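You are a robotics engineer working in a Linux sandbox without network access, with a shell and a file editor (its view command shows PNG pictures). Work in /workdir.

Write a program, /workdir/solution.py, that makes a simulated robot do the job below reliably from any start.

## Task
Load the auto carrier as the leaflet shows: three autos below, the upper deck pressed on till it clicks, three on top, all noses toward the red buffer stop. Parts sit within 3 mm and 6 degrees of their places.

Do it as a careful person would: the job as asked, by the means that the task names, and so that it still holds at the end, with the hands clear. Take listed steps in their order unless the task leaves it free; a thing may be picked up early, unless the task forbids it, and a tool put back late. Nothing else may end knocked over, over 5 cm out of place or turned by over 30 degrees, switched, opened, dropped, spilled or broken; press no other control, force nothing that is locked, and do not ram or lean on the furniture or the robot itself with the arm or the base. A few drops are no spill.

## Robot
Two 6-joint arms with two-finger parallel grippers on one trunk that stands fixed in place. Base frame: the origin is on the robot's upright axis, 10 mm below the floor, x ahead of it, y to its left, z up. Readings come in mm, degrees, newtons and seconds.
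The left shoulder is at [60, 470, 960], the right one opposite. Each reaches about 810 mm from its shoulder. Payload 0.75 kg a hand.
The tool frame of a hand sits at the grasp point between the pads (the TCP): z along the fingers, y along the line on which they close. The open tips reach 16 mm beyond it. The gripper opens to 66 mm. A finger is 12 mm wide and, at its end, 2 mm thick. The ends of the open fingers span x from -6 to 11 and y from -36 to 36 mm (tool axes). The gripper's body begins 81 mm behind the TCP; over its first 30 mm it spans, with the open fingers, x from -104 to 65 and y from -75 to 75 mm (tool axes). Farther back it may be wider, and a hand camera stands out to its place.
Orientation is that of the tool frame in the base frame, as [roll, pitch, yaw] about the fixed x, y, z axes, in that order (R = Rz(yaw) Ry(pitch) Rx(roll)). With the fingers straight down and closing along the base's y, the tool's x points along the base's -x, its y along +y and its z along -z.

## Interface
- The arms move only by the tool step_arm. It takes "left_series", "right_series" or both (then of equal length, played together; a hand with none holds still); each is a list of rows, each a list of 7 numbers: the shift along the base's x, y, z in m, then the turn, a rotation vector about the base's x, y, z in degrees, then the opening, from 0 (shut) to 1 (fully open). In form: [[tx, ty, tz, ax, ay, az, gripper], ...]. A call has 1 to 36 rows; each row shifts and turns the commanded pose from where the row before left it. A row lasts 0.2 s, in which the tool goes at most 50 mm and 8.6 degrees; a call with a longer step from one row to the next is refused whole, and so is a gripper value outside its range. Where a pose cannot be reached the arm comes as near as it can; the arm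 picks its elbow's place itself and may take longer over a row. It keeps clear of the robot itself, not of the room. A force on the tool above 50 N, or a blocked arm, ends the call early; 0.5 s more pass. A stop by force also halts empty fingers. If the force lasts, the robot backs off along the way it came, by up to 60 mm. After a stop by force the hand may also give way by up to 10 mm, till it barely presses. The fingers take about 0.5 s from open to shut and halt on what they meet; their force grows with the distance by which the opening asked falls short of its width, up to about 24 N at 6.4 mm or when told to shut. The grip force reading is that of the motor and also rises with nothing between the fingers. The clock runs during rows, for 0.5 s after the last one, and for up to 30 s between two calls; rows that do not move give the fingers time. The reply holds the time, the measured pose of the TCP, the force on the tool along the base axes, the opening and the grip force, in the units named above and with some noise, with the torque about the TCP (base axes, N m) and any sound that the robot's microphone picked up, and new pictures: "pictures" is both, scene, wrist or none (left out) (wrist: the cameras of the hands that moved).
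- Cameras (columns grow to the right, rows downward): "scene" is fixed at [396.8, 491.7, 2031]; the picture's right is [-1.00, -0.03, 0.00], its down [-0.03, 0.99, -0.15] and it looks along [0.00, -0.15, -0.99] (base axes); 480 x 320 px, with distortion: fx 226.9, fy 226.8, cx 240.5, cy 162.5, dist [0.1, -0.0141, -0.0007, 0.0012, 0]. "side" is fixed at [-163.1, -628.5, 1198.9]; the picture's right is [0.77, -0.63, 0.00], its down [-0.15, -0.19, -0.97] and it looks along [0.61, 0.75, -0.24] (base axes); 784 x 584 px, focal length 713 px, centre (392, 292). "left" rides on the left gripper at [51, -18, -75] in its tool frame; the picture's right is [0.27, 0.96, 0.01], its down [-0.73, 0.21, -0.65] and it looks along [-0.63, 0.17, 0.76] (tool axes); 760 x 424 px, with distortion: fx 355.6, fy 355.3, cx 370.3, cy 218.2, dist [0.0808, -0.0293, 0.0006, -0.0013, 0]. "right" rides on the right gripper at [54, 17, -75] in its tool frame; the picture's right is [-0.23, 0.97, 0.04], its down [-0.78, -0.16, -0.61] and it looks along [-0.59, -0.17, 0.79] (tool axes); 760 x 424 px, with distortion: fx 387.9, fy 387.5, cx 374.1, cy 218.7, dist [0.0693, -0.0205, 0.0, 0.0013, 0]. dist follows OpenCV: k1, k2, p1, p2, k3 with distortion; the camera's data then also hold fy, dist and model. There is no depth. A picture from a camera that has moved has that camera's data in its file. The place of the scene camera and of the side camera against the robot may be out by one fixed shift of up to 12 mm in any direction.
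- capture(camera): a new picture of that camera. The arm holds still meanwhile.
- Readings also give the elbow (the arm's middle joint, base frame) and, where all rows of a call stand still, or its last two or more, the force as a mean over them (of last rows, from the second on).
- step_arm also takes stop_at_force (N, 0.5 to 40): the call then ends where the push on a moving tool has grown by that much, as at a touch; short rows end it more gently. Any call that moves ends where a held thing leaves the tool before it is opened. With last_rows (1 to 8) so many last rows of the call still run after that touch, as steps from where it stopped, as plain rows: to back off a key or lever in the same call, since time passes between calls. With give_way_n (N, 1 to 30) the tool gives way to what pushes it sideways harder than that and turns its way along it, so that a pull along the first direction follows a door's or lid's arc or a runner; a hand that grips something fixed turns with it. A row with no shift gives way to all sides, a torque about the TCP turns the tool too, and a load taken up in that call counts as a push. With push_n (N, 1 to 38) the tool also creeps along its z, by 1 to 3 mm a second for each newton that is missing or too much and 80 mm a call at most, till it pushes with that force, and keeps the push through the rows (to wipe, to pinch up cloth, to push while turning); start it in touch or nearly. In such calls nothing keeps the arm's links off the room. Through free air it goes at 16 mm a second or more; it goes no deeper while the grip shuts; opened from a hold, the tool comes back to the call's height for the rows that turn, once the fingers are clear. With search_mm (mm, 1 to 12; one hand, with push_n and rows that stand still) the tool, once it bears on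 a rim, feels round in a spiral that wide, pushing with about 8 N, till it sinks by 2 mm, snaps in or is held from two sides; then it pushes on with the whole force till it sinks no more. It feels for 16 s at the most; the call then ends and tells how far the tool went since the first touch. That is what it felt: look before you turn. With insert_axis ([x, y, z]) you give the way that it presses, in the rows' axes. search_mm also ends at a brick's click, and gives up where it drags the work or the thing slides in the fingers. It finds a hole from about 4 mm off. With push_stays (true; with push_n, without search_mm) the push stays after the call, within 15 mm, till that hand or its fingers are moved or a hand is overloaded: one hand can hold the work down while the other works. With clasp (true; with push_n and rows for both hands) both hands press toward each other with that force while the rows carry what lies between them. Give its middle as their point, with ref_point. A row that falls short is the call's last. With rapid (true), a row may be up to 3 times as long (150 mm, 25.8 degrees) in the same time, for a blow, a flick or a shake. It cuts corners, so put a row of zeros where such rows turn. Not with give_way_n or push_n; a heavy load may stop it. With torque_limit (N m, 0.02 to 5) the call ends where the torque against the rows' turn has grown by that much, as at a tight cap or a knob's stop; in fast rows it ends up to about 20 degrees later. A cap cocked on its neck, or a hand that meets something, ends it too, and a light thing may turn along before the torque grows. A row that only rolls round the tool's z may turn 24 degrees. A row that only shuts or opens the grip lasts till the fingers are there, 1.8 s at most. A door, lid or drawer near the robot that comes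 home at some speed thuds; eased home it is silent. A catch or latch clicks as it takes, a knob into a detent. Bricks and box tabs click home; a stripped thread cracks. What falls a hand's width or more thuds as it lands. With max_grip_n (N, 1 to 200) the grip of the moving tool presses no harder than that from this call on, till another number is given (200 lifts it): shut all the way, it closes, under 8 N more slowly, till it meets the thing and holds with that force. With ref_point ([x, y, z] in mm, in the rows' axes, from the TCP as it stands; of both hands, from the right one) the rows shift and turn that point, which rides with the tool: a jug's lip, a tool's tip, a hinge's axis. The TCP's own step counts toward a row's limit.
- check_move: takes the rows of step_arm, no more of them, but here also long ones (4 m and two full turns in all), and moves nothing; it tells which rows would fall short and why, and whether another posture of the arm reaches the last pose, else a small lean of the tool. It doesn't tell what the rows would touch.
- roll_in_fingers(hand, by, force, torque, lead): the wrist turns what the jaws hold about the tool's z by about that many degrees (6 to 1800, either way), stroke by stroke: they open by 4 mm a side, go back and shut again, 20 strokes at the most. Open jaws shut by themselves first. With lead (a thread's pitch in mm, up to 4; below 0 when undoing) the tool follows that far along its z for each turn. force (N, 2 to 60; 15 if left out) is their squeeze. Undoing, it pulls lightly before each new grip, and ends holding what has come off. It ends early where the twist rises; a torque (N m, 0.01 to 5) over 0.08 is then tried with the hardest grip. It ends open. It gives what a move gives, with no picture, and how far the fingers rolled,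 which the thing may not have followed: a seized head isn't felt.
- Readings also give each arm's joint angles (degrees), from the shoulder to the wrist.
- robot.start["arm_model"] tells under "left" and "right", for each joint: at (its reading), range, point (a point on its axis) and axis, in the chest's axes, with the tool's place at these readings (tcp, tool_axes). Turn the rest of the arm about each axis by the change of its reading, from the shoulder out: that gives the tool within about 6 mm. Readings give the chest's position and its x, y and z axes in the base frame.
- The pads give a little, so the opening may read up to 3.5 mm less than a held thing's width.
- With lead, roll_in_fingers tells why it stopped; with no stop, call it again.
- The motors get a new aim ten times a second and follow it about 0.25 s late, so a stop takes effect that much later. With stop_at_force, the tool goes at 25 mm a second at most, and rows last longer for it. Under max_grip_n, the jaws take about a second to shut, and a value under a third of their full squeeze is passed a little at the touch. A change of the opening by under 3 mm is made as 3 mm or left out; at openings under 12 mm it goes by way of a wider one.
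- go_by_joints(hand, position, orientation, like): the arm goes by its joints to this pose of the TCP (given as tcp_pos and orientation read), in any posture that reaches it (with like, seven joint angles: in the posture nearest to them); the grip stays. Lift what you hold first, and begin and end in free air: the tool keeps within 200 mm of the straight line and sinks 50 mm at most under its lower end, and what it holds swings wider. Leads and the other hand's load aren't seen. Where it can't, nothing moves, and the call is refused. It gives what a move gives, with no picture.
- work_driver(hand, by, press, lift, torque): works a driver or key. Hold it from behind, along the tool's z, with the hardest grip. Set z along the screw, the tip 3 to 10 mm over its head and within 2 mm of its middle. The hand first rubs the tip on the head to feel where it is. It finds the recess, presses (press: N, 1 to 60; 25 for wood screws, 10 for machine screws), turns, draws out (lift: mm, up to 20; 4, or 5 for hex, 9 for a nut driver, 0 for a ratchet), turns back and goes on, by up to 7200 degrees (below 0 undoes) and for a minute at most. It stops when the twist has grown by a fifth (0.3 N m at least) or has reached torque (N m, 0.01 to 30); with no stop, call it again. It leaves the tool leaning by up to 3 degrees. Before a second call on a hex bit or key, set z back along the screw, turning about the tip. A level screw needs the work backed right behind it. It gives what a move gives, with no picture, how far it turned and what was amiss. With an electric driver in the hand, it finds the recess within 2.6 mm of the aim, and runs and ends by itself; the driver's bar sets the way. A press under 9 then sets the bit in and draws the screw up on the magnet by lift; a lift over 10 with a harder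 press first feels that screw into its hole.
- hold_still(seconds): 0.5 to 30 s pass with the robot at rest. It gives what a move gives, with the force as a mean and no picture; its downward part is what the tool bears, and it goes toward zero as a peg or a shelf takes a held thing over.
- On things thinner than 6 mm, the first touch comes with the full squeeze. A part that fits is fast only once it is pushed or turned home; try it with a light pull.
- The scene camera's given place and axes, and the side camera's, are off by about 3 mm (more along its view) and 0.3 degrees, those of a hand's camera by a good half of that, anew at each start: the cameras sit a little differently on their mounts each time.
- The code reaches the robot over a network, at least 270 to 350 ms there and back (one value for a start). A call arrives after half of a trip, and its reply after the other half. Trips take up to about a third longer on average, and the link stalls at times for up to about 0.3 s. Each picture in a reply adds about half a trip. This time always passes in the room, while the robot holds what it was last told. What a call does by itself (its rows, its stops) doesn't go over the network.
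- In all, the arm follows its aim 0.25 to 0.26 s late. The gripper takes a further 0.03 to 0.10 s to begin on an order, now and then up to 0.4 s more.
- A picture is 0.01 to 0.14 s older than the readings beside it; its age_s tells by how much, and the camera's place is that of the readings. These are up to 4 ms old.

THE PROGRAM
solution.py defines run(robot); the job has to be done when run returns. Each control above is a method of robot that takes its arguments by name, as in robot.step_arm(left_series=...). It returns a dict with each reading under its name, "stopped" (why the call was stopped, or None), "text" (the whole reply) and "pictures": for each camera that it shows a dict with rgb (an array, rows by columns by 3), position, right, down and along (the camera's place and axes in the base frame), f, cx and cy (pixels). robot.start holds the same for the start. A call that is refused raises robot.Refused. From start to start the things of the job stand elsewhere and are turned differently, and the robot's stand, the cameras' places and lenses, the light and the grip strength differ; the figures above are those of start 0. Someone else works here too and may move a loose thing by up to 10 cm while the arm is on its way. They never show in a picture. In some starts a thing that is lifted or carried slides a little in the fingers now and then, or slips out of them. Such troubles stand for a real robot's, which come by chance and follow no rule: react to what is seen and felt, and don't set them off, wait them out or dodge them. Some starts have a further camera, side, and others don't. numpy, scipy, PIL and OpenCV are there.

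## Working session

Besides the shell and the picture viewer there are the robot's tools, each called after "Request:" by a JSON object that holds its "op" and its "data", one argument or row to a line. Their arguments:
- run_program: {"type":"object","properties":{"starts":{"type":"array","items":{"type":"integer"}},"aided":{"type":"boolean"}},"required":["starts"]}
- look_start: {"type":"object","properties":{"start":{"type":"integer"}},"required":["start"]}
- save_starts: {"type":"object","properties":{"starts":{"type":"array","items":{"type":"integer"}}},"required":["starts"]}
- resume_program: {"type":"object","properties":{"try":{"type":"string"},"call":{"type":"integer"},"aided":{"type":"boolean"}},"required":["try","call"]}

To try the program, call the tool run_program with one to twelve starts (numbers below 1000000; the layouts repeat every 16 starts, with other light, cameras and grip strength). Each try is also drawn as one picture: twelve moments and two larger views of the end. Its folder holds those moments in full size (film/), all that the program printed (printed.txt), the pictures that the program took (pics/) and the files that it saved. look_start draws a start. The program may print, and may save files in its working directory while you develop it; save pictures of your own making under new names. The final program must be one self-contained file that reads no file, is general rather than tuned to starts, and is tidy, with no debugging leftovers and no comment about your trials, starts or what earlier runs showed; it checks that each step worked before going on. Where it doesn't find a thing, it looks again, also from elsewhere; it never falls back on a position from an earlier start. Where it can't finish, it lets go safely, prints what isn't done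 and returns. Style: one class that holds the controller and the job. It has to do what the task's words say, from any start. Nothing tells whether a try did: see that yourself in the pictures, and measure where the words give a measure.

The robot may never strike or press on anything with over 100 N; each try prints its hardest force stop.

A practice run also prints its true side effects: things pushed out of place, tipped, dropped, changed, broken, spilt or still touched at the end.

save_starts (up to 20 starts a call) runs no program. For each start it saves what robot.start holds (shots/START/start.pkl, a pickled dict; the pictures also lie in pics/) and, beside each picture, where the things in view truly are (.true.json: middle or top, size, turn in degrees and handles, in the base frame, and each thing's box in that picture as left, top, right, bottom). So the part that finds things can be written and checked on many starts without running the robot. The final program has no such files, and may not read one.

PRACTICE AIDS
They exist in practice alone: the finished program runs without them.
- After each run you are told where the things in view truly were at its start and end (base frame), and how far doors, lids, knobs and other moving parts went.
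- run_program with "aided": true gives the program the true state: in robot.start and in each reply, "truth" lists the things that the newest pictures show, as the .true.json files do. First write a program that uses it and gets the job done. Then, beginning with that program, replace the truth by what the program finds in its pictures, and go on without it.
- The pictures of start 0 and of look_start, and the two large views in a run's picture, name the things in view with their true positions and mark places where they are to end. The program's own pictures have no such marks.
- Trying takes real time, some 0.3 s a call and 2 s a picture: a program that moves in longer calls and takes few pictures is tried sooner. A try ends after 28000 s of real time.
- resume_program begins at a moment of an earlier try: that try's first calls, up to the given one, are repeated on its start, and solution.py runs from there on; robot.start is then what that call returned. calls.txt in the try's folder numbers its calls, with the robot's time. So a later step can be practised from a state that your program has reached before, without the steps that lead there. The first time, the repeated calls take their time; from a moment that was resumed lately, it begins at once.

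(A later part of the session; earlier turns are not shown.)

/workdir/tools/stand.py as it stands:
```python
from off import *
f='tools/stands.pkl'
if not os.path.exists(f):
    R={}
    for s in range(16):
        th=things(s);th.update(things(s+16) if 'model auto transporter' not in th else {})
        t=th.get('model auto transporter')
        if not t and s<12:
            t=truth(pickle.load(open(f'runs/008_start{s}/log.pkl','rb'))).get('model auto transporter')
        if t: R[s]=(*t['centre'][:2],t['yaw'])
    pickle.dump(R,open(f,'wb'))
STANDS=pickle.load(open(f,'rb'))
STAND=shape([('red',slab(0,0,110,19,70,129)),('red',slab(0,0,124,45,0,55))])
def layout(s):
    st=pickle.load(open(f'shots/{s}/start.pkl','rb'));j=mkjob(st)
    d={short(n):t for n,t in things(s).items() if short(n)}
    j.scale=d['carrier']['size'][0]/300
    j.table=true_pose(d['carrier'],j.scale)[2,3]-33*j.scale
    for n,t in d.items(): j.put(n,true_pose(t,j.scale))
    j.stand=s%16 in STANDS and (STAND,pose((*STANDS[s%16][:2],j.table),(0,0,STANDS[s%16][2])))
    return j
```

Request:
{"op": "run_program", "data": {
  "starts": [79,80,81,82,83,84,85,86,87,88,89,90]
}}

```text
start 79: the program ran to its end; ended at 705 s after 321 calls; force stops 0; side effects: none; picture: runs/024_start79/film.png
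truly, at the start (base frame, mm): auto carrier middle [543.0, 137.0, 813.0], turned 21.0 degrees; red model coupe middle [455.0, -123.0, 806.0], turned 95.0 degrees; teal model wagon middle [409.0, -15.0, 806.0], turned 23.0 degrees; yellow model pickup middle [380.0, -133.0, 806.0], turned 78.0 degrees; blue model van middle [488.0, -17.0, 806.0], turned -157.0 degrees; white model coupe middle [424.0, -213.0, 806.0], turned -82.0 degrees; orange model wagon middle [371.0, -204.0, 806.0], turned 71.0 degrees; upper deck middle [514.0, -156.0, 810.0], turned -114.0 degrees; board of autos middle [449.0, -136.0, 795.0], turned -107.0 degrees; model auto transporter middle [620.0, -263.0, 890.0], turned -114.0 degrees; painting stand middle [620.0, -263.0, 852.0], turned -114.0 degrees; tweezer leg middle [649.0, -129.0, 797.0], turned to -0.0 degrees (shut 0.0, open 3.0); steel tweezers middle [656.0, -130.0, 793.0], turned 171.0 degrees; sliding door of the long model boxcar middle [703.0, 157.0, 824.0], slid to 0.0 (shut 0.0, open 24.0); outer plain end wheelset of the long model boxcar middle [701.0, 83.0, 800.0], turned to 0.0 degrees (shut 0.0, open 360.0); plain end truck of the long model boxcar middle [704.0, 92.0, 801.0], turned to 0.0 degrees (shut -15.0, open 15.0)
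truly, at the end (base frame, mm): auto carrier middle [543.0, 137.0, 813.0], turned 21.0 degrees; red model coupe middle [476.0, 112.0, 835.0], turned 20.0 degrees; teal model wagon middle [543.0, 137.0, 836.0], turned 21.0 degrees; yellow model pickup middle [609.0, 161.0, 837.0], turned 21.0 degrees; blue model van middle [476.0, 112.0, 857.0], turned 21.0 degrees; white model coupe middle [543.0, 137.0, 858.0], turned 21.0 degrees; orange model wagon middle [610.0, 161.0, 859.0], turned 21.0 degrees; upper deck middle [543.0, 137.0, 841.0], turned 21.0 degrees; board of autos middle [449.0, -135.0, 795.0], turned -107.0 degrees; model auto transporter middle [620.0, -263.0, 890.0], turned -114.0 degrees; painting stand middle [620.0, -263.0, 852.0], turned -114.0 degrees; kit box lid middle [578.0, -579.0, 839.0], turned -65.0 degrees
truly, parts that move: tweezer leg turns from 0 (shut) to 3 (open) degrees: -0 at the start, -0 to -0 on the way, -0 at the end; sliding door of the long model boxcar slides from 0 (shut) to 24 (open) mm: 0 at the start, 0 to 0 on the way, 0 at the end; outer plain end wheelset of the long model boxcar turns from 0 (shut) to 360 (open) degrees: 0 at the start, 0 to 0 on the way, 0 at the end; plain end truck of the long model boxcar turns from -15 (shut) to 15 (open) degrees: 0 at the start, 0 to 0 on the way, 0 at the end; brake end truck of the long model boxcar turns from -15 (shut) to 15 (open) degrees: -0 at the start, -0 to -0 on the way, -0 at the end; outer brake end wheelset of the heavily chipped mo turns from 0 (shut) to 360 (open) degrees: 0 at the start, 0 to 0 on the way, 0 at the end; inner plain end wheelset of the long model boxcar turns from 0 (shut) to 360 (open) degrees: 0 at the start, 0 to 0 on the way, 0 at the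 end; plain end truck of the roofwalk model boxcar turns from -15 (shut) to 15 (open) degrees: 0 at the start, 0 to 0 on the way, -0 at the end
The carrier is loaded.

start 80: the program ran to its end; ended at 552 s after 253 calls; force stops 0; side effects: none; picture: runs/024_start80/film.png
truly, at the start (base frame, mm): auto carrier middle [455.0, 220.0, 833.0], turned -134.0 degrees; red model coupe middle [410.0, -77.0, 824.0], turned -50.0 degrees; teal model wagon middle [473.0, -16.0, 824.0], turned -115.0 degrees; yellow model pickup middle [403.0, -151.0, 824.0], turned 81.0 degrees; blue model van middle [441.0, -183.0, 824.0], turned 70.0 degrees; white model coupe middle [391.0, 33.0, 822.0], turned -70.0 degrees; orange model wagon middle [478.0, 52.0, 822.0], turned -50.0 degrees; upper deck middle [544.0, -156.0, 830.0], turned -71.0 degrees; board of autos middle [468.0, -82.0, 813.0], turned -81.0 degrees; model auto transporter middle [681.0, -150.0, 910.0], turned -74.0 degrees; sliding door of the long model boxcar middle [603.0, 300.0, 842.0], slid to 0.0 (shut 0.0, open 24.0); long model boxcar middle [619.0, 303.0, 838.0], turned -79.0 degrees; plain end truck of the long model boxcar middle [631.0, 240.0, 819.0], turned to 0.0 degrees (shut -15.0, open 15.0); tweezer leg middle [661.0, 26.0, 814.0], turned to -0.0 degrees (shut 0.0, open 3.0); painting stand middle [681.0, -150.0, 871.0], turned -74.0 degrees; roofwalk model boxcar middle [658.0, 295.0, 838.0], turned -79.0 degrees
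truly, at the end (base frame, mm): auto carrier middle [455.0, 220.0, 833.0], turned -135.0 degrees; red model coupe middle [509.0, 275.0, 859.0], turned -134.0 degrees; teal model wagon middle [455.0, 220.0, 858.0], turned -135.0 degrees; yellow model pickup middle [401.0, 165.0, 857.0], turned -135.0 degrees; blue model van middle [509.0, 275.0, 883.0], turned -135.0 degrees; white model coupe middle [455.0, 220.0, 882.0], turned -134.0 degrees; orange model wagon middle [401.0, 164.0, 881.0], turned -135.0 degrees; upper deck middle [455.0, 220.0, 863.0], turned -135.0 degrees; board of autos middle [470.0, -84.0, 813.0], turned -81.0 degrees; sliding door of the long model boxcar middle [604.0, 299.0, 842.0], slid to 0.0 (shut 0.0, open 24.0); long model boxcar middle [619.0, 302.0, 838.0], turned -79.0 degrees; model auto transporter middle [681.0, -150.0, 910.0], turned -74.0 degrees
truly, parts that move: sliding door of the long model boxcar slides from 0 (shut) to 24 (open) mm: 0 at the start, 0 to 0 on the way, 0 at the end; plain end truck of the long model boxcar turns from -15 (shut) to 15 (open) degrees: 0 at the start, 0 to 0 on the way, 0 at the end; tweezer leg turns from 0 (shut) to 3 (open) degrees: -0 at the start, -0 to -0 on the way, -0 at the end; brake end truck of the long model boxcar turns from -15 (shut) to 15 (open) degrees: 0 at the start, 0 to 0 on the way, 0 at the end; outer plain end wheelset of the long model boxcar turns from 0 (shut) to 360 (open) degrees: 0 at the start, 0 to 0 on the way, 0 at the end
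The carrier is loaded.

start 81: the program ran to its end; ended at 512 s after 216 calls; force stops 0; side effects: none; picture: runs/024_start81/film.png
truly, at the start (base frame, mm): auto carrier middle [538.0, 337.0, 824.0], turned -103.0 degrees; red model coupe middle [411.0, -3.0, 819.0], turned -16.0 degrees; orange model wagon middle [432.0, 76.0, 819.0], turned 78.0 degrees; yellow model pickup middle [384.0, 60.0, 819.0], turned 95.0 degrees; blue model van middle [379.0, -56.0, 819.0], turned 66.0 degrees; white model coupe middle [411.0, -155.0, 819.0], turned -172.0 degrees; teal model wagon middle [453.0, -122.0, 819.0], turned -15.0 degrees; upper deck middle [500.0, 0.0, 823.0], turned 93.0 degrees; board of autos middle [439.0, -27.0, 808.0], turned -85.0 degrees; model auto transporter middle [608.0, -166.0, 898.0], turned -104.0 degrees; painting stand middle [608.0, -166.0, 862.0], turned -104.0 degrees
truly, at the end (base frame, mm): auto carrier middle [539.0, 337.0, 824.0], turned -103.0 degrees; red model coupe middle [554.0, 402.0, 846.0], turned -103.0 degrees; orange model wagon middle [539.0, 337.0, 846.0], turned -103.0 degrees; yellow model pickup middle [524.0, 271.0, 846.0], turned -103.0 degrees; blue model van middle [554.0, 403.0, 867.0], turned -104.0 degrees; white model coupe middle [538.0, 337.0, 867.0], turned -103.0 degrees; teal model wagon middle [524.0, 271.0, 867.0], turned -103.0 degrees; upper deck middle [539.0, 337.0, 851.0], turned -103.0 degrees; model auto transporter middle [608.0, -166.0, 898.0], turned -104.0 degrees; kit box lid middle [574.0, -489.0, 853.0], turned -77.0 degrees; kit box middle [574.0, -489.0, 834.0], turned -77.0 degrees; board of autos middle [440.0, -27.0, 808.0], turned -85.0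 degrees; painting stand middle [608.0, -166.0, 862.0], turned -104.0 degrees
truly, parts that move: sliding door of the long model boxcar slides from 0 (shut) to 25 (open) mm: 0 at the start, 0 to 0 on the way, 0 at the end; plain end truck of the long model boxcar turns from -15 (shut) to 15 (open) degrees: 0 at the start, 0 to 0 on the way, 0 at the end; brake end truck of the long model boxcar turns from -15 (shut) to 15 (open) degrees: -0 at the start, -0 to -0 on the way, -0 at the end; tweezer leg turns from 0 (shut) to 3 (open) degrees: -0 at the start, -0 to -0 on the way, -0 at the end; outer plain end wheelset of the long model boxcar turns from 0 (shut) to 360 (open) degrees: 0 at the start, 0 to 0 on the way, 0 at the end; outer brake end wheelset of the long model boxcar turns from 0 (shut) to 360 (open) degrees: 0 at the start, 0 to 0 on the way, 0 at the end; inner brake end wheelset of the long model boxcar turns from 0 (shut) to 360 (open) degrees: 0 at the start, 0 to 0 on the way, 0 at the end; outer plain end wheelset of the heavily chipped mo turns from 0 (shut) to 360 (open) degrees: 0 at the start, 0 to 0 on the way, 0 at the end
The carrier is loaded.

start 82: the program ran to its end; ended at 799 s after 345 calls; force stops 0; side effects: none; picture: runs/024_start82/film.png
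truly, at the start (base frame, mm): auto carrier middle [468.0, 168.0, 822.0], turned -94.0 degrees; red model coupe middle [519.0, -277.0, 816.0], turned 179.0 degrees; orange model wagon middle [510.0, -186.0, 816.0], turned 113.0 degrees; yellow model pickup middle [460.0, -230.0, 816.0], turned 111.0 degrees; blue model van middle [439.0, -89.0, 816.0], turned 43.0 degrees; white model coupe middle [501.0, -71.0, 816.0], turned 129.0 degrees; teal model wagon middle [449.0, -159.0, 816.0], turned 37.0 degrees; upper deck middle [572.0, -147.0, 821.0], turned 100.0 degrees; board of autos middle [511.0, -157.0, 805.0], turned -80.0 degrees; sliding door of the long model boxcar middle [639.0, 190.0, 834.0], slid to -0.0 (shut 0.0, open 24.0)
truly, at the end (base frame, mm): auto carrier middle [468.0, 168.0, 822.0], turned -94.0 degrees; red model coupe middle [473.0, 241.0, 846.0], turned -94.0 degrees; orange model wagon middle [468.0, 167.0, 846.0], turned -93.0 degrees; yellow model pickup middle [464.0, 94.0, 846.0], turned -94.0 degrees; blue model van middle [473.0, 241.0, 869.0], turned -94.0 degrees; white model coupe middle [468.0, 168.0, 869.0], turned -94.0 degrees; teal model wagon middle [463.0, 94.0, 869.0], turned -94.0 degrees; upper deck middle [468.0, 168.0, 851.0], turned 86.0 degrees; board of autos middle [513.0, -158.0, 805.0], turned -81.0 degrees; auto carrier leaflet middle [377.0, 598.0, 931.0], turned -80.0 degrees
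truly, parts that move: sliding door of the long model boxcar slides from 0 (shut) to 24 (open) mm: -0 at the start, -0 to -0 on the way, -0 at the end; brake end truck of the long model boxcar turns from -15 (shut) to 15 (open) degrees: -0 at the start, -0 to -0 on the way, -0 at the end; plain end truck of the long model boxcar turns from -15 (shut) to 15 (open) degrees: 0 at the start, 0 to 0 on the way, 0 at the end; tweezer leg turns from 0 (shut) to 3 (open) degrees: -0 at the start, -0 to -0 on the way, -0 at the end; outer brake end wheelset of the long model boxcar turns from 0 (shut) to 360 (open) degrees: 0 at the start, 0 to 0 on the way, 0 at the end; inner brake end wheelset of the long model boxcar turns from 0 (shut) to 360 (open) degrees: 0 at the start, 0 to 0 on the way, 0 at the end; outer plain end wheelset of the long model boxcar turns from 0 (shut) to 360 (open) degrees: 0 at the start, 0 to 0 on the way, 0 at the end; outer plain end wheelset of the roofwalk model box turns from 0 (shut) to 360 (open) degrees: 0 at the start, 0 to 0 on the way, 0 at the end
Setback: the yellow pickup has slipped out of the fingers.
Setback: the left arm does not reach [541.  44. 835.].
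Setback: the blue van is not where it was.
Setback: something keeps the fingers from the white coupe.
Setback: something keeps the fingers from the teal wagon.
The carrier is loaded.

start 83: the program ran to its end; ended at 733 s after 326 calls; force stops 0; side effects: none; picture: runs/024_start83/film.png
truly, at the start (base frame, mm): auto carrier middle [518.0, 285.0, 813.0], turned -75.0 degrees; red model coupe middle [480.0, 1.0, 807.0], turned -75.0 degrees; teal model wagon middle [489.0, -140.0, 807.0], turned -83.0 degrees; yellow model pickup middle [566.0, -90.0, 807.0], turned 6.0 degrees; blue model van middle [484.0, -66.0, 807.0], turned -32.0 degrees; white model coupe middle [544.0, -194.0, 807.0], turned -177.0 degrees; orange model wagon middle [529.0, -30.0, 807.0], turned 98.0 degrees; upper deck middle [625.0, -61.0, 812.0], turned 99.0 degrees; sliding door of the long model boxcar middle [656.0, 280.0, 826.0], slid to -0.0 (shut 0.0, open 25.0); long model boxcar middle [672.0, 284.0, 823.0], turned -75.0 degrees; brake end truck of the long model boxcar middle [655.0, 348.0, 803.0], turned to 0.0 degrees (shut -15.0, open 15.0); plain end truck of the long model boxcar middle [689.0, 220.0, 803.0], turned to 0.0 degrees (shut -15.0, open 15.0); roofwalk model boxcar middle [711.0, 279.0, 822.0], turned -76.0 degrees
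truly, at the end (base frame, mm): auto carrier middle [517.0, 285.0, 813.0], turned -74.0 degrees; red model coupe middle [498.0, 354.0, 836.0], turned -74.0 degrees; teal model wagon middle [517.0, 285.0, 836.0], turned -74.0 degrees; yellow model pickup middle [537.0, 216.0, 836.0], turned -74.0 degrees; blue model van middle [498.0, 354.0, 859.0], turned -74.0 degrees; white model coupe middle [517.0, 285.0, 859.0], turned -75.0 degrees; orange model wagon middle [536.0, 215.0, 859.0], turned -74.0 degrees; upper deck middle [517.0, 285.0, 841.0], turned 106.0 degrees; board of autos middle [559.0, -93.0, 796.0], turned -85.0 degrees
truly, parts that move: sliding door of the long model boxcar slides from 0 (shut) to 25 (open) mm: -0 at the start, -0 to -0 on the way, -0 at the end; brake end truck of the long model boxcar turns from -15 (shut) to 15 (open) degrees: 0 at the start, 0 to 0 on the way, 0 at the end; plain end truck of the long model boxcar turns from -15 (shut) to 15 (open) degrees: 0 at the start, 0 to 0 on the way, 0 at the end; tweezer leg turns from 0 (shut) to 3 (open) degrees: -0 at the start, -0 to -0 on the way, -0 at the end; outer plain end wheelset of the long model boxcar turns from 0 (shut) to 360 (open) degrees: 0 at the start, 0 to 0 on the way, 0 at the end; outer brake end wheelset of the long model boxcar turns from 0 (shut) to 360 (open) degrees: 0 at the start, 0 to 0 on the way, 0 at the end; inner brake end wheelset of the long model boxcar turns from 0 (shut) to 360 (open) degrees: 0 at the start, 0 to 0 on the way, 0 at the end; inner plain end wheelset of the long model boxcar turns from 0 (shut) to 360 (open) degrees: 0 at the start, 0 to 0 on the way, 0 at the end
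Setback: the deck is not where it was.
Setback: the deck is not where it was.
The carrier is loaded.

start 84: the program ran to its end; ended at 419 s after 190 calls; force stops 0; side effects: none; picture: runs/024_start84/film.png
truly, at the start (base frame, mm): auto carrier middle [413.0, 278.0, 811.0], turned 162.0 degrees; red model coupe middle [386.0, -163.0, 806.0], turned -83.0 degrees; orange model wagon middle [400.0, 33.0, 806.0], turned -80.0 degrees; yellow model pickup middle [341.0, 44.0, 806.0], turned -132.0 degrees; blue model van middle [304.0, -140.0, 806.0], turned 121.0 degrees; white model coupe middle [323.0, -41.0, 806.0], turned -127.0 degrees; teal model wagon middle [386.0, -56.0, 806.0], turned -49.0 degrees; upper deck middle [453.0, -78.0, 810.0], turned 78.0 degrees; board of autos middle [390.0, -80.0, 795.0], turned -101.0 degrees; tweezer leg middle [564.0, -67.0, 797.0], turned to -0.0 degrees (shut 0.0, open 3.0); model auto transporter middle [585.0, -264.0, 885.0], turned -85.0 degrees; steel tweezers middle [571.0, -65.0, 794.0], turned -159.0 degrees; painting stand middle [585.0, -264.0, 849.0], turned -85.0 degrees; rod tube stopper middle [643.0, 111.0, 801.0], turned -76.0 degrees; resin floor casting middle [695.0, -201.0, 794.0], turned -82.0 degrees; sliding door of the long model boxcar middle [595.0, 336.0, 826.0], slid to -0.0 (shut 0.0, open 26.0)
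truly, at the end (base frame, mm): auto carrier middle [413.0, 279.0, 811.0], turned 161.0 degrees; red model coupe middle [476.0, 258.0, 834.0], turned 162.0 degrees; orange model wagon middle [412.0, 280.0, 833.0], turned 161.0 degrees; yellow model pickup middle [349.0, 301.0, 833.0], turned 161.0 degrees; blue model van middle [476.0, 258.0, 855.0], turned 161.0 degrees; white model coupe middle [413.0, 280.0, 854.0], turned 162.0 degrees; teal model wagon middle [350.0, 301.0, 854.0], turned 161.0 degrees; upper deck middle [413.0, 279.0, 838.0], turned -19.0 degrees; model auto transporter middle [585.0, -264.0, 885.0], turned -85.0 degrees; board of autos middle [389.0, -80.0, 795.0], turned -101.0 degrees; painting stand middle [585.0, -264.0, 849.0], turned -85.0 degrees; sliding door of the long model boxcar middle [595.0, 336.0, 826.0], slid to -0.0 (shut 0.0, open 26.0); long model boxcar middle [611.0, 335.0, 822.0], turned -93.0 degrees; plain end truck of the long model boxcar middle [608.0, 268.0, 802.0], turned to 0.0 degrees (shut -15.0, open 15.0); outer plain end wheelset of the long model boxcar middle [607.0, 259.0, 801.0], turned to 0.0 degrees (shut 0.0, open 360.0); auto carrier leaflet middle [418.0, 652.0, 915.0], turned -89.0 degrees
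truly, parts that move: tweezer leg turns from 0 (shut) to 3 (open) degrees: -0 at the start, -0 to -0 on the way, -0 at the end; sliding door of the long model boxcar slides from 0 (shut) to 26 (open) mm: -0 at the start, -0 to -0 on the way, -0 at the end; outer plain end wheelset of the long model boxcar turns from 0 (shut) to 360 (open) degrees: 0 at the start, 0 to 0 on the way, 0 at the end; plain end truck of the long model boxcar turns from -15 (shut) to 15 (open) degrees: 0 at the start, 0 to 0 on the way, 0 at the end; brake end truck of the long model boxcar turns from -15 (shut) to 15 (open) degrees: 0 at the start, 0 to 0 on the way, 0 at the end; inner plain end wheelset of the long model boxcar turns from 0 (shut) to 360 (open) degrees: 0 at the start, 0 to 0 on the way, 0 at the end; outer brake end wheelset of the long model boxcar turns from 0 (shut) to 360 (open) degrees: 0 at the start, 0 to 0 on the way, 0 at the end
Setback: the red coupe is not where it was.
The carrier is loaded.

start 85: the program ran to its end; ended at 689 s after 315 calls; force stops 0; side effects: none; picture: runs/024_start85/film.png
truly, at the start (base frame, mm): auto carrier middle [474.0, 223.0, 825.0], turned 145.0 degrees; red model coupe middle [483.0, -235.0, 819.0], turned 53.0 degrees; teal model wagon middle [512.0, -25.0, 819.0], turned -22.0 degrees; yellow model pickup middle [442.0, -6.0, 819.0], turned 152.0 degrees; blue model van middle [515.0, -109.0, 819.0], turned 38.0 degrees; white model coupe middle [541.0, -164.0, 819.0], turned 4.0 degrees; orange model wagon middle [470.0, -165.0, 819.0], turned -138.0 degrees; upper deck middle [587.0, -83.0, 824.0], turned 99.0 degrees; board of autos middle [529.0, -93.0, 807.0], turned -81.0 degrees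; sliding door of the long model boxcar middle [640.0, 281.0, 837.0], slid to 0.0 (shut 0.0, open 25.0); long model boxcar middle [656.0, 284.0, 833.0], turned -78.0 degrees; plain end truck of the long model boxcar middle [669.0, 221.0, 814.0], turned to 0.0 degrees (shut -15.0, open 15.0); brake end truck of the long model boxcar middle [642.0, 347.0, 814.0], turned to 0.0 degrees (shut -15.0, open 15.0); roofwalk model boxcar middle [695.0, 277.0, 833.0], turned -78.0 degrees
truly, at the end (base frame, mm): auto carrier middle [476.0, 225.0, 825.0], turned 146.0 degrees; red model coupe middle [535.0, 185.0, 848.0], turned 146.0 degrees; teal model wagon middle [476.0, 224.0, 848.0], turned 146.0 degrees; yellow model pickup middle [417.0, 264.0, 847.0], turned 146.0 degrees; blue model van middle [535.0, 184.0, 870.0], turned 145.0 degrees; white model coupe middle [476.0, 225.0, 870.0], turned 146.0 degrees; orange model wagon middle [418.0, 263.0, 871.0], turned 146.0 degrees; upper deck middle [476.0, 225.0, 853.0], turned 146.0 degrees; board of autos middle [529.0, -93.0, 807.0], turned -81.0 degrees
truly, parts that move: sliding door of the long model boxcar slides from 0 (shut) to 25 (open) mm: 0 at the start, 0 to 0 on the way, 0 at the end; plain end truck of the long model boxcar turns from -15 (shut) to 15 (open) degrees: 0 at the start, 0 to 0 on the way, 0 at the end; brake end truck of the long model boxcar turns from -15 (shut) to 15 (open) degrees: 0 at the start, 0 to 0 on the way, 0 at the end; tweezer leg turns from 0 (shut) to 3 (open) degrees: -0 at the start, -0 to -0 on the way, -0 at the end; inner plain end wheelset of the long model boxcar turns from 0 (shut) to 360 (open) degrees: 0 at the start, 0 to 0 on the way, 0 at the end; inner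 brake end wheelset of the long model boxcar turns from 0 (shut) to 360 (open) degrees: 0 at the start, 0 to 0 on the way, 0 at the end; outer brake end wheelset of the long model boxcar turns from 0 (shut) to 360 (open) degrees: 0 at the start, 0 to 0 on the way, 0 at the end; outer plain end wheelset of the long model boxcar turns from 0 (shut) to 360 (open) degrees: 0 at the start, 0 to 0 on the way, 0 at the end
The carrier is loaded.

start 86: the program ran to its end; ended at 629 s after 284 calls; force stops 0; side effects: none; picture: runs/024_start86/film.png
truly, at the start (base frame, mm): auto carrier middle [417.0, 370.0, 819.0], turned -152.0 degrees; red model coupe middle [495.0, -68.0, 813.0], turned 77.0 degrees; teal model wagon middle [415.0, -118.0, 811.0], turned -14.0 degrees; yellow model pickup middle [498.0, -133.0, 813.0], turned -163.0 degrees; blue model van middle [448.0, 44.0, 813.0], turned -150.0 degrees; white model coupe middle [512.0, 42.0, 813.0], turned 72.0 degrees; orange model wagon middle [437.0, -56.0, 813.0], turned -177.0 degrees; upper deck middle [567.0, -37.0, 817.0], turned 93.0 degrees; board of autos middle [504.0, -60.0, 802.0], turned -93.0 degrees; sliding door of the long model boxcar middle [590.0, 372.0, 832.0], slid to 0.0 (shut 0.0, open 25.0); model auto transporter middle [695.0, -176.0, 893.0], turned -106.0 degrees; long model boxcar middle [606.0, 375.0, 829.0], turned -77.0 degrees; tweezer leg middle [690.0, 47.0, 804.0], turned to -0.0 degrees (shut 0.0, open 3.0); plain end truck of the long model boxcar middle [620.0, 312.0, 809.0], turned to 0.0 degrees (shut -15.0, open 15.0); outer plain end wheelset of the long model boxcar middle [623.0, 303.0, 808.0], turned to 0.0 degrees (shut 0.0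, open 360.0); painting stand middle [695.0, -176.0, 856.0], turned -106.0 degrees
truly, at the end (base frame, mm): auto carrier middle [416.0, 372.0, 819.0], turned -153.0 degrees; red model coupe middle [476.0, 403.0, 842.0], turned -153.0 degrees; teal model wagon middle [416.0, 372.0, 842.0], turned -153.0 degrees; yellow model pickup middle [355.0, 342.0, 841.0], turned -153.0 degrees; blue model van middle [476.0, 403.0, 864.0], turned -154.0 degrees; white model coupe middle [416.0, 372.0, 863.0], turned -154.0 degrees; orange model wagon middle [355.0, 341.0, 862.0], turned -153.0 degrees; upper deck middle [416.0, 372.0, 846.0], turned 27.0 degrees; board of autos middle [504.0, -61.0, 802.0], turned -93.0 degrees; sliding door of the long model boxcar middle [590.0, 372.0, 832.0], slid to 0.0 (shut 0.0, open 25.0); long model boxcar middle [606.0, 375.0, 829.0], turned -77.0 degrees
truly, parts that move: sliding door of the long model boxcar slides from 0 (shut) to 25 (open) mm: 0 at the start, 0 to 0 on the way, 0 at the end; tweezer leg turns from 0 (shut) to 3 (open) degrees: -0 at the start, -0 to -0 on the way, -0 at the end; plain end truck of the long model boxcar turns from -15 (shut) to 15 (open) degrees: 0 at the start, 0 to 0 on the way, 0 at the end; outer plain end wheelset of the long model boxcar turns from 0 (shut) to 360 (open) degrees: 0 at the start, 0 to 0 on the way, 0 at the end; brake end truck of the long model boxcar turns from -15 (shut) to 15 (open) degrees: 0 at the start, 0 to 0 on the way, 0 at the end; inner brake end wheelset of the long model boxcar turns from 0 (shut) to 360 (open) degrees: 0 at the start, 0 to 0.1 on the way, 0.1 at the end; outer brake end wheelset of the long model boxcar turns from 0 (shut) to 360 (open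) degrees: 0 at the start, 0 to 0 on the way, 0 at the end; inner plain end wheelset of the long model boxcar turns from 0 (shut) to 360 (open) degrees: 0 at the start, 0 to 0 on the way, 0 at the end
Setback: the red coupe is not where it was.
The carrier is loaded.

start 87: the program ran to its end; ended at 611 s after 275 calls; force stops 0; side effects: none; picture: runs/024_start87/film.png
truly, at the start (base frame, mm): auto carrier middle [447.0, 225.0, 815.0], turned 107.0 degrees; red model coupe middle [465.0, -250.0, 809.0], turned -124.0 degrees; orange model wagon middle [405.0, -58.0, 809.0], turned -69.0 degrees; yellow model pickup middle [464.0, -49.0, 809.0], turned 91.0 degrees; blue model van middle [473.0, -153.0, 809.0], turned -89.0 degrees; white model coupe middle [400.0, -228.0, 809.0], turned 130.0 degrees; teal model wagon middle [420.0, -135.0, 809.0], turned -82.0 degrees; upper deck middle [543.0, -175.0, 814.0], turned 104.0 degrees; board of autos middle [474.0, -145.0, 798.0], turned -87.0 degrees; sliding door of the long model boxcar middle [608.0, 191.0, 827.0], slid to -0.0 (shut 0.0, open 25.0); long model boxcar middle [624.0, 193.0, 823.0], turned -82.0 degrees; plain end truck of the long model boxcar middle [633.0, 130.0, 804.0], turned to 0.0 degrees (shut -15.0, open 15.0); brake end truck of the long model boxcar middle [615.0, 256.0, 804.0], turned to -0.0 degrees (shut -15.0, open 15.0); roofwalk model boxcar middle [663.0, 183.0, 824.0], turned -82.0 degrees; model auto transporter middle [686.0, -279.0, 896.0], turned -123.0 degrees; tweezer leg middle [671.0, -123.0, 800.0], turned to -0.0 degrees (shut 0.0, open 3.0)
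truly, at the end (base frame, mm): auto carrier middle [447.0, 224.0, 815.0], turned 107.0 degrees; red model coupe middle [469.0, 155.0, 838.0], turned 107.0 degrees; orange model wagon middle [447.0, 224.0, 838.0], turned 107.0 degrees; yellow model pickup middle [425.0, 293.0, 838.0], turned 107.0 degrees; blue model van middle [468.0, 155.0, 861.0], turned 107.0 degrees; white model coupe middle [446.0, 224.0, 861.0], turned 107.0 degrees; teal model wagon middle [425.0, 293.0, 861.0], turned 107.0 degrees; upper deck middle [447.0, 224.0, 843.0], turned 107.0 degrees; board of autos middle [473.0, -146.0, 798.0], turned -87.0 degrees; auto carrier leaflet middle [382.0, 613.0, 917.0], turned -76.0 degrees; model auto transporter middle [686.0, -279.0, 896.0], turned -123.0 degrees
truly, parts that move: sliding door of the long model boxcar slides from 0 (shut) to 25 (open) mm: -0 at the start, -0 to -0 on the way, -0 at the end; plain end truck of the long model boxcar turns from -15 (shut) to 15 (open) degrees: 0 at the start, 0 to 0 on the way, 0 at the end; brake end truck of the long model boxcar turns from -15 (shut) to 15 (open) degrees: -0 at the start, -0 to -0 on the way, -0 at the end; tweezer leg turns from 0 (shut) to 3 (open) degrees: -0 at the start, -0 to -0 on the way, -0 at the end; inner brake end wheelset of the long model boxcar turns from 0 (shut) to 360 (open) degrees: 0 at the start, 0 to 0 on the way, 0 at the end; outer brake end wheelset of the long model boxcar turns from 0 (shut) to 360 (open) degrees: 0 at the start, 0 to 0 on the way, 0 at the end; inner plain end wheelset of the long model boxcar turns from 0 (shut) to 360 (open) degrees: 0 at the start, 0 to 0 on the way, 0 at the end; outer plain end wheelset of the long model boxcar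 turns from 0 (shut) to 360 (open) degrees: 0 at the start, 0 to 0 on the way, 0 at the end
Setback: the deck is not where it was.
Setback: the deck is not where it was.
The carrier is loaded.

start 88: the program ran to its end; ended at 759 s after 344 calls; force stops 0; side effects: none; picture: runs/024_start88/film.png
truly, at the start (base frame, mm): auto carrier middle [393.0, 156.0, 827.0], turned 97.0 degrees; red model coupe middle [424.0, -280.0, 820.0], turned 97.0 degrees; orange model wagon middle [447.0, -172.0, 820.0], turned 125.0 degrees; yellow model pickup middle [468.0, -263.0, 820.0], turned 99.0 degrees; blue model van middle [356.0, -119.0, 820.0], turned 114.0 degrees; white model coupe middle [358.0, -202.0, 820.0], turned 121.0 degrees; teal model wagon middle [482.0, -77.0, 820.0], turned 161.0 degrees; upper deck middle [517.0, -227.0, 826.0], turned -81.0 degrees; sliding door of the long model boxcar middle [577.0, 170.0, 839.0], slid to 0.0 (shut 0.0, open 25.0); board of autos middle [440.0, -189.0, 809.0], turned -76.0 degrees; long model boxcar middle [593.0, 172.0, 835.0], turned -85.0 degrees; plain end truck of the long model boxcar middle [599.0, 106.0, 815.0], turned to 0.0 degrees (shut -15.0, open 15.0); brake end truck of the long model boxcar middle [587.0, 237.0, 815.0], turned to -0.0 degrees (shut -15.0, open 15.0); roofwalk model boxcar middle [631.0, 160.0, 836.0], turned -85.0 degrees; heavily chipped model boxcar middle [669.0, 164.0, 834.0], turned -85.0 degrees; model auto transporter middle [641.0, -309.0, 902.0], turned -90.0 degrees
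truly, at the end (base frame, mm): auto carrier middle [391.0, 156.0, 827.0], turned 97.0 degrees; red model coupe middle [400.0, 79.0, 852.0], turned 96.0 degrees; orange model wagon middle [391.0, 157.0, 852.0], turned 96.0 degrees; yellow model pickup middle [382.0, 234.0, 852.0], turned 97.0 degrees; blue model van middle [400.0, 80.0, 877.0], turned 97.0 degrees; white model coupe middle [391.0, 157.0, 877.0], turned 96.0 degrees; teal model wagon middle [383.0, 234.0, 877.0], turned 97.0 degrees; upper deck middle [391.0, 156.0, 858.0], turned -83.0 degrees; board of autos middle [440.0, -189.0, 809.0], turned -76.0 degrees; model auto transporter middle [641.0, -309.0, 902.0], turned -90.0 degrees; auto carrier leaflet middle [353.0, 607.0, 936.0], turned -83.0 degrees; painting stand middle [641.0, -309.0, 864.0], turned -90.0 degrees; sliding door of the long model boxcar middle [577.0, 170.0, 839.0], slid to 0.0 (shut 0.0, open 25.0); outer brake end wheelset of the long model boxcar middle [586.0, 246.0, 814.0], turned to 0.0 degrees (shut 0.0, open 360.0); brake end truck of the long model boxcar middle [587.0, 237.0, 815.0], turned to -0.0 degrees (shut -15.0, open 15.0); long model boxcar middle [593.0, 172.0, 835.0], turned -85.0 degrees
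truly, parts that move: sliding door of the long model boxcar slides from 0 (shut) to 25 (open) mm: 0 at the start, 0 to 0 on the way, 0 at the end; plain end truck of the long model boxcar turns from -15 (shut) to 15 (open) degrees: 0 at the start, 0 to 0 on the way, 0 at the end; brake end truck of the long model boxcar turns from -15 (shut) to 15 (open) degrees: -0 at the start, -0 to -0 on the way, -0 at the end; tweezer leg turns from 0 (shut) to 3 (open) degrees: -0 at the start, -0 to -0 on the way, -0 at the end; outer plain end wheelset of the long model boxcar turns from 0 (shut) to 360 (open) degrees: 0 at the start, 0 to 0 on the way, 0 at the end; inner plain end wheelset of the long model boxcar turns from 0 (shut) to 360 (open) degrees: 0 at the start, 0 to 0 on the way, 0 at the end; inner brake end wheelset of the long model boxcar turns from 0 (shut) to 360 (open) degrees: 0 at the start, 0 to 0 on the way, 0 at the end; outer brake end wheelset of the long model boxcar turns from 0 (shut) to 360 (open) degrees: 0 at the start, 0 to 0 on the way, 0 at the end
Setback: something keeps the orange wagon from its seat.
Setback: the deck is not where it was.
Setback: the deck is not where it was.
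The carrier is loaded.

start 89: the program ran to its end; ended at 719 s after 336 calls; force stops 0; side effects: none; picture: runs/024_start89/film.png
truly, at the start (base frame, mm): auto carrier middle [468.0, 260.0, 811.0], turned 106.0 degrees; red model coupe middle [521.0, -203.0, 806.0], turned -40.0 degrees; teal model wagon middle [438.0, -66.0, 804.0], turned 9.0 degrees; yellow model pickup middle [516.0, -137.0, 806.0], turned -29.0 degrees; blue model van middle [458.0, -190.0, 804.0], turned 8.0 degrees; white model coupe middle [430.0, 12.0, 806.0], turned 107.0 degrees; orange model wagon middle [484.0, -1.0, 806.0], turned -61.0 degrees; upper deck middle [571.0, -90.0, 810.0], turned 105.0 degrees; board of autos middle [517.0, -99.0, 795.0], turned -80.0 degrees; sliding door of the long model boxcar middle [620.0, 303.0, 824.0], slid to -0.0 (shut 0.0, open 25.0); long model boxcar middle [635.0, 306.0, 821.0], turned -79.0 degrees
truly, at the end (base frame, mm): auto carrier middle [457.0, 257.0, 811.0], turned 107.0 degrees; red model coupe middle [478.0, 190.0, 834.0], turned 108.0 degrees; teal model wagon middle [456.0, 257.0, 834.0], turned 107.0 degrees; yellow model pickup middle [435.0, 324.0, 834.0], turned 107.0 degrees; blue model van middle [477.0, 190.0, 856.0], turned 107.0 degrees; white model coupe middle [456.0, 257.0, 856.0], turned 107.0 degrees; orange model wagon middle [436.0, 324.0, 856.0], turned 107.0 degrees; upper deck middle [457.0, 257.0, 839.0], turned 107.0 degrees; board of autos middle [516.0, -90.0, 795.0], turned -81.0 degrees; auto carrier leaflet middle [383.0, 660.0, 924.0], turned -80.0 degrees; sliding door of the long model boxcar middle [620.0, 303.0, 824.0], slid to -0.0 (shut 0.0, open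 25.0)
truly, parts that move: sliding door of the long model boxcar slides from 0 (shut) to 25 (open) mm: -0 at the start, -0 to -0 on the way, -0 at the end; brake end truck of the long model boxcar turns from -15 (shut) to 15 (open) degrees: 0 at the start, 0 to 0 on the way, 0 at the end; plain end truck of the long model boxcar turns from -15 (shut) to 15 (open) degrees: 0 at the start, 0 to 0 on the way, 0 at the end; tweezer leg turns from 0 (shut) to 3 (open) degrees: -0 at the start, -0 to -0 on the way, -0 at the end; outer plain end wheelset of the long model boxcar turns from 0 (shut) to 360 (open) degrees: 0 at the start, 0 to 0 on the way, 0 at the end; inner plain end wheelset of the long model boxcar turns from 0 (shut) to 360 (open) degrees: 0 at the start, 0 to 0 on the way, 0 at the end; inner brake end wheelset of the long model boxcar turns from 0 (shut) to 360 (open) degrees: 0 at the start, 0 to 0 on the way, 0 at the end; outer brake end wheelset of the long model boxcar turns from 0 (shut) to 360 (open) degrees: 0 at the start, 0 to 0 on the way, 0 at the end
Setback: the deck is not where it was.
Setback: the white coupe is not where it was.
Setback: the orange wagon is not where it was.
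The carrier is loaded.

start 90: the program ran to its end; ended at 630 s after 292 calls; force stops 0; side effects: none; picture: runs/024_start90/film.png
truly, at the start (base frame, mm): auto carrier middle [501.0, 160.0, 822.0], turned 38.0 degrees; red model coupe middle [470.0, -294.0, 815.0], turned -31.0 degrees; orange model wagon middle [466.0, -203.0, 815.0], turned 110.0 degrees; yellow model pickup middle [534.0, -268.0, 815.0], turned -89.0 degrees; blue model van middle [476.0, -75.0, 815.0], turned 133.0 degrees; white model coupe middle [525.0, -145.0, 815.0], turned -73.0 degrees; teal model wagon middle [438.0, -116.0, 815.0], turned -61.0 degrees; upper deck middle [578.0, -192.0, 820.0], turned 93.0 degrees; board of autos middle [524.0, -175.0, 804.0], turned -82.0 degrees; sliding door of the long model boxcar middle [659.0, 172.0, 834.0], slid to -0.0 (shut 0.0, open 25.0); long model boxcar middle [676.0, 174.0, 831.0], turned -84.0 degrees; brake end truck of the long model boxcar middle [668.0, 240.0, 810.0], turned to -0.0 degrees (shut -15.0, open 15.0); plain end truck of the long model boxcar middle [683.0, 109.0, 810.0], turned to 0.0 degrees (shut -15.0, open 15.0); tweezer leg middle [692.0, -110.0, 805.0], turned to -0.0 degrees (shut 0.0, open 3.0); roofwalk model boxcar middle [714.0, 163.0, 829.0], turned -84.0 degrees; auto carrier leaflet middle [413.0, 558.0, 928.0], turned -81.0 degrees
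truly, at the end (base frame, mm): auto carrier middle [507.0, 155.0, 822.0], turned 37.0 degrees; red model coupe middle [450.0, 111.0, 845.0], turned 37.0 degrees; orange model wagon middle [507.0, 154.0, 846.0], turned 37.0 degrees; yellow model pickup middle [564.0, 197.0, 846.0], turned 37.0 degrees; blue model van middle [450.0, 112.0, 867.0], turned 37.0 degrees; white model coupe middle [507.0, 154.0, 868.0], turned 37.0 degrees; teal model wagon middle [565.0, 197.0, 869.0], turned 37.0 degrees; upper deck middle [507.0, 155.0, 850.0], turned -143.0 degrees; auto carrier leaflet middle [413.0, 558.0, 928.0], turned -81.0 degrees; board of autos middle [523.0, -175.0, 804.0], turned -82.0 degrees
truly, parts that move: sliding door of the long model boxcar slides from 0 (shut) to 25 (open) mm: -0 at the start, -0 to -0 on the way, -0 at the end; brake end truck of the long model boxcar turns from -15 (shut) to 15 (open) degrees: -0 at the start, -0 to -0 on the way, 0 at the end; plain end truck of the long model boxcar turns from -15 (shut) to 15 (open) degrees: 0 at the start, 0 to 0 on the way, 0 at the end; tweezer leg turns from 0 (shut) to 3 (open) degrees: -0 at the start, -0 to -0 on the way, -0 at the end; outer plain end wheelset of the long model boxcar turns from 0 (shut) to 360 (open) degrees: 0 at the start, 0 to 0.1 on the way, 0.1 at the end; inner plain end wheelset of the long model boxcar turns from 0 (shut) to 360 (open) degrees: 0 at the start, 0 to 0 on the way, 0 at the end; outer plain end wheelset of the roofwalk model box turns from 0 (shut) to 360 (open) degrees: 0 at the start, 0 to 0.2 on the way, 0.2 at the end; outer brake end wheelset of the heavily chipped mo turns from 0 (shut) to 360 (open) degrees: 0 at the start, 0 to 0.1 on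 the way, 0.1 at the end
The carrier is loaded.
```

```bash
cd /workdir; ls -la solution.py; ls runs | tail -14; grep -cE "" /tmp/a3; grep -E "FAIL|!|Error" /tmp/a3 | head; pgrep -fa p5.py; ls runs/024_start82 2>/dev/null
```

```text
-rw-r--r-- 1 agent agent 89731 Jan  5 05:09 solution.py
023_start77
023_start78
024_start79
024_start80
024_start81
024_start82
024_start83
024_start84
024_start85
024_start86
024_start87
024_start88
024_start89
024_start90
69
calls.txt
film
film.png
pics
printed.txt
solution.py
```

View /workdir/runs/024_start82/film.png

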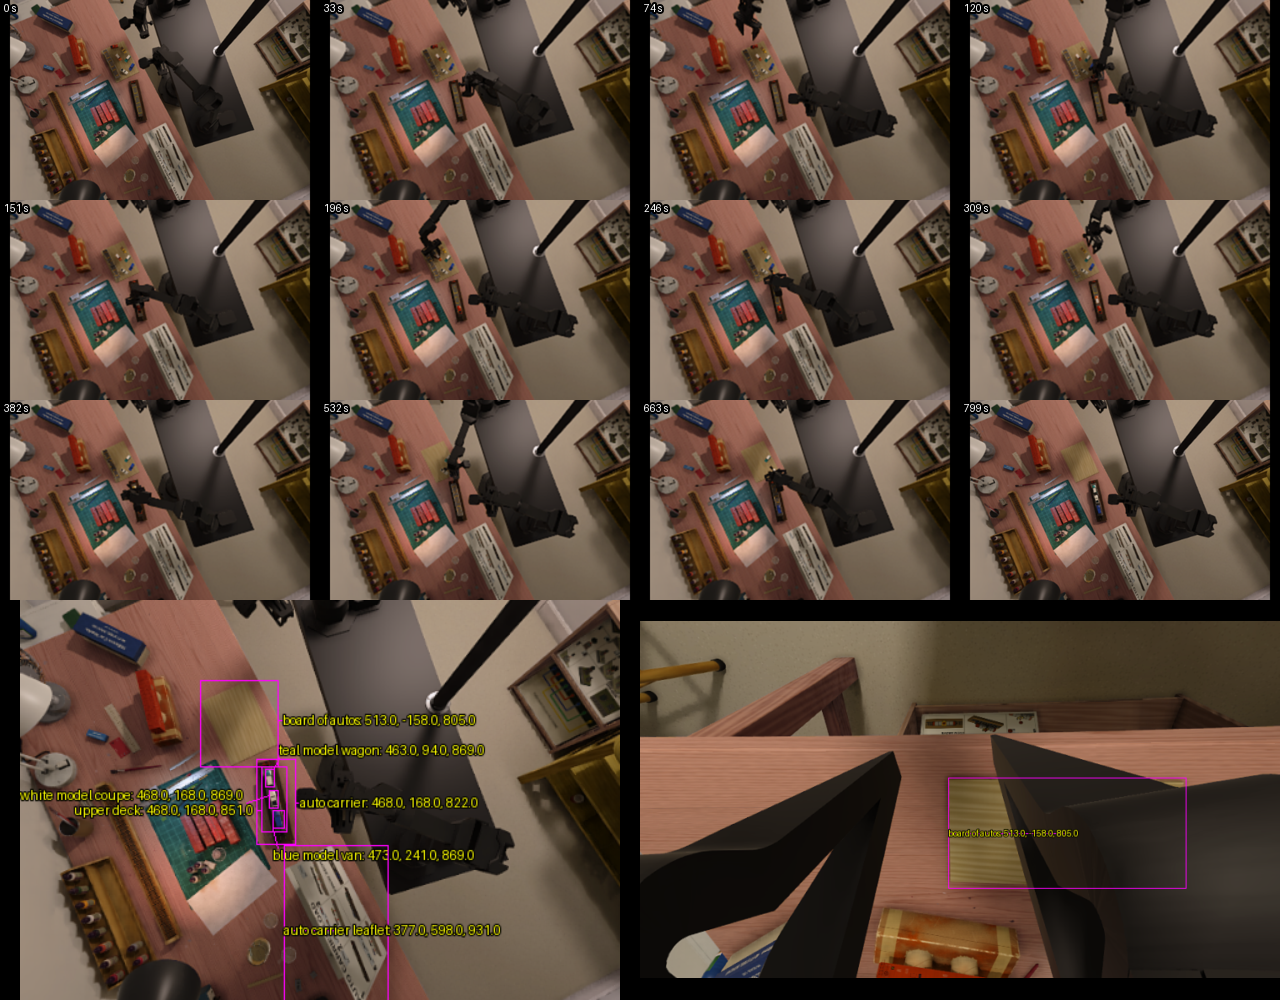

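```bash
cd /workdir; cmp solution.py runs/024_start82/solution.py && echo same; tail -5 /tmp/a3; pkill -f p5.py; cat runs/024_start82/printed.txt; grep -nE "open\(|imwrite|pickle|truth|DEV|np\.save|np\.load" solution.py | head; grep -nE "^class |^def " solution.py
```

```text
same
152 OK C 424 261 94 D 519 -155 91 r:red l:red r:ora l:ora r:yel l:yel r:dec l:dec l:blu l:whi l:tea
153 OK C 400 349 -35 D 528 -10 94 r:red l:red l:ora r:yel l:yel l:dec r:blu l:blu r:whi l:whi l:tea
154 OK C 474 283 -7 D 570 -105 107 r:red l:red l:ora l:yel r:dec l:dec r:blu l:blu r:whi l:whi r:tea l:tea
155 OK C 530 214 131 D 628 -82 88 r:red l:red r:ora l:ora l:yel r:dec l:dec r:blu l:blu r:whi l:whi r:tea l:tea
156 FAIL C 505 120 48 D 540 -197 -104 r:red r:red r:red r:red r:red r:red r:red r:red r:red r:red r:red r:red r:red r:red
Setback: the yellow pickup has slipped out of the fingers.
Setback: the left arm does not reach [541.  44. 835.].
Setback: the blue van is not where it was.
Setback: something keeps the fingers from the white coupe.
Setback: something keeps the fingers from the teal wagon.
The carrier is loaded.
23:def pose(place=(0, 0, 0), turn=(0, 0, 0)):
31:def shift(x=0.0, y=0.0, z=0.0):
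35:def turn(x=0.0, y=0.0, z=0.0):
39:def inv(T):
43:def apply(T, points):
47:def twist(T):
52:def gap(A, B):
57:def moved(T, step):
62:def scaled(T, factor):
69:def slid(T, eye, height):
75:def in_line(A, B):
80:def lever(reach):
88:def axes(T):
95:def heading(T):
99:def facing(T, like):
104:def tilt(T):
108:def side_of(T):
113:def around(place, radius):
118:def amended(record, **changes):
122:def norm(v):
137:def slab(x, y, half_length, half_width, bottom, top):
142:def across(*points):
147:def shape(solids):
168:def lying(body, side):
174:def cast(body, eye, rays):
190:def tone(rgb):
202:def likeness(tones, paint):
209:def develop(picture):
222:def project(view, points):
228:def sample(image, pixels):
233:def outline(view, body, T, margin=0):
242:def showing(view, body, T):
247:def visible_edges(view, body, T, clear):
264:def edge_matches(view, edges, T, clear, reach):
295:def fit(view, body, guess, doubt, clear, reaches):
322:def rays_through(view, T, columns, rows):
327:def agreement(view, body, T, clear):
344:def plan_view(view, centre, radius, cell):
351:def likely_poses(view, body, centre, radius, scale, count, side):
390:def grain(image):
397:def halved(image):
409:def title(name):
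413:def bay_solids(z):
425:def carrier_solids():
436:def deck_solids():
446:def auto_solids(paint):
513:def page_pattern(cell):
523:def unfold(view, H, size, cell):
531:def flatten(view, H, size, cell):
538:def correlation(image, seen, pattern):
550:def page_pose(view, H):
558:def find_page(view):
582:def drawn_autos(view, H):
614:def fingers(opening):
621:def bulk(name, size):
633:def distance(one, A, other, B):
642:def tips(T):
646:def hand_pose(place, yaw=0.0, lean=0.0):
651:def read_pose(reply, hand):
657:def frame(place, directions):
662:def camera_pose(picture):
666:def new_arm(hand, start):
694:def forward(arm, joints):
706:def backward(arm, T, joints):
718:def stretch(arm, T):
723:def raised(arm, T, height):
731:def posture(arm, T, roomy=False):
750:def akin(arm, A, B):
756:def between(arm, first, last, pace):
769:def loading(arm, joints):
775:def command_for(arm, joints, sense):
781:def learn_play(arm, went, travel):
804:def doubt_play(arm):
809:def learn_mount(arm, view):
818:def true_camera(arm, joints):
847:class AutoLoader:
1823:def run(robot):
```

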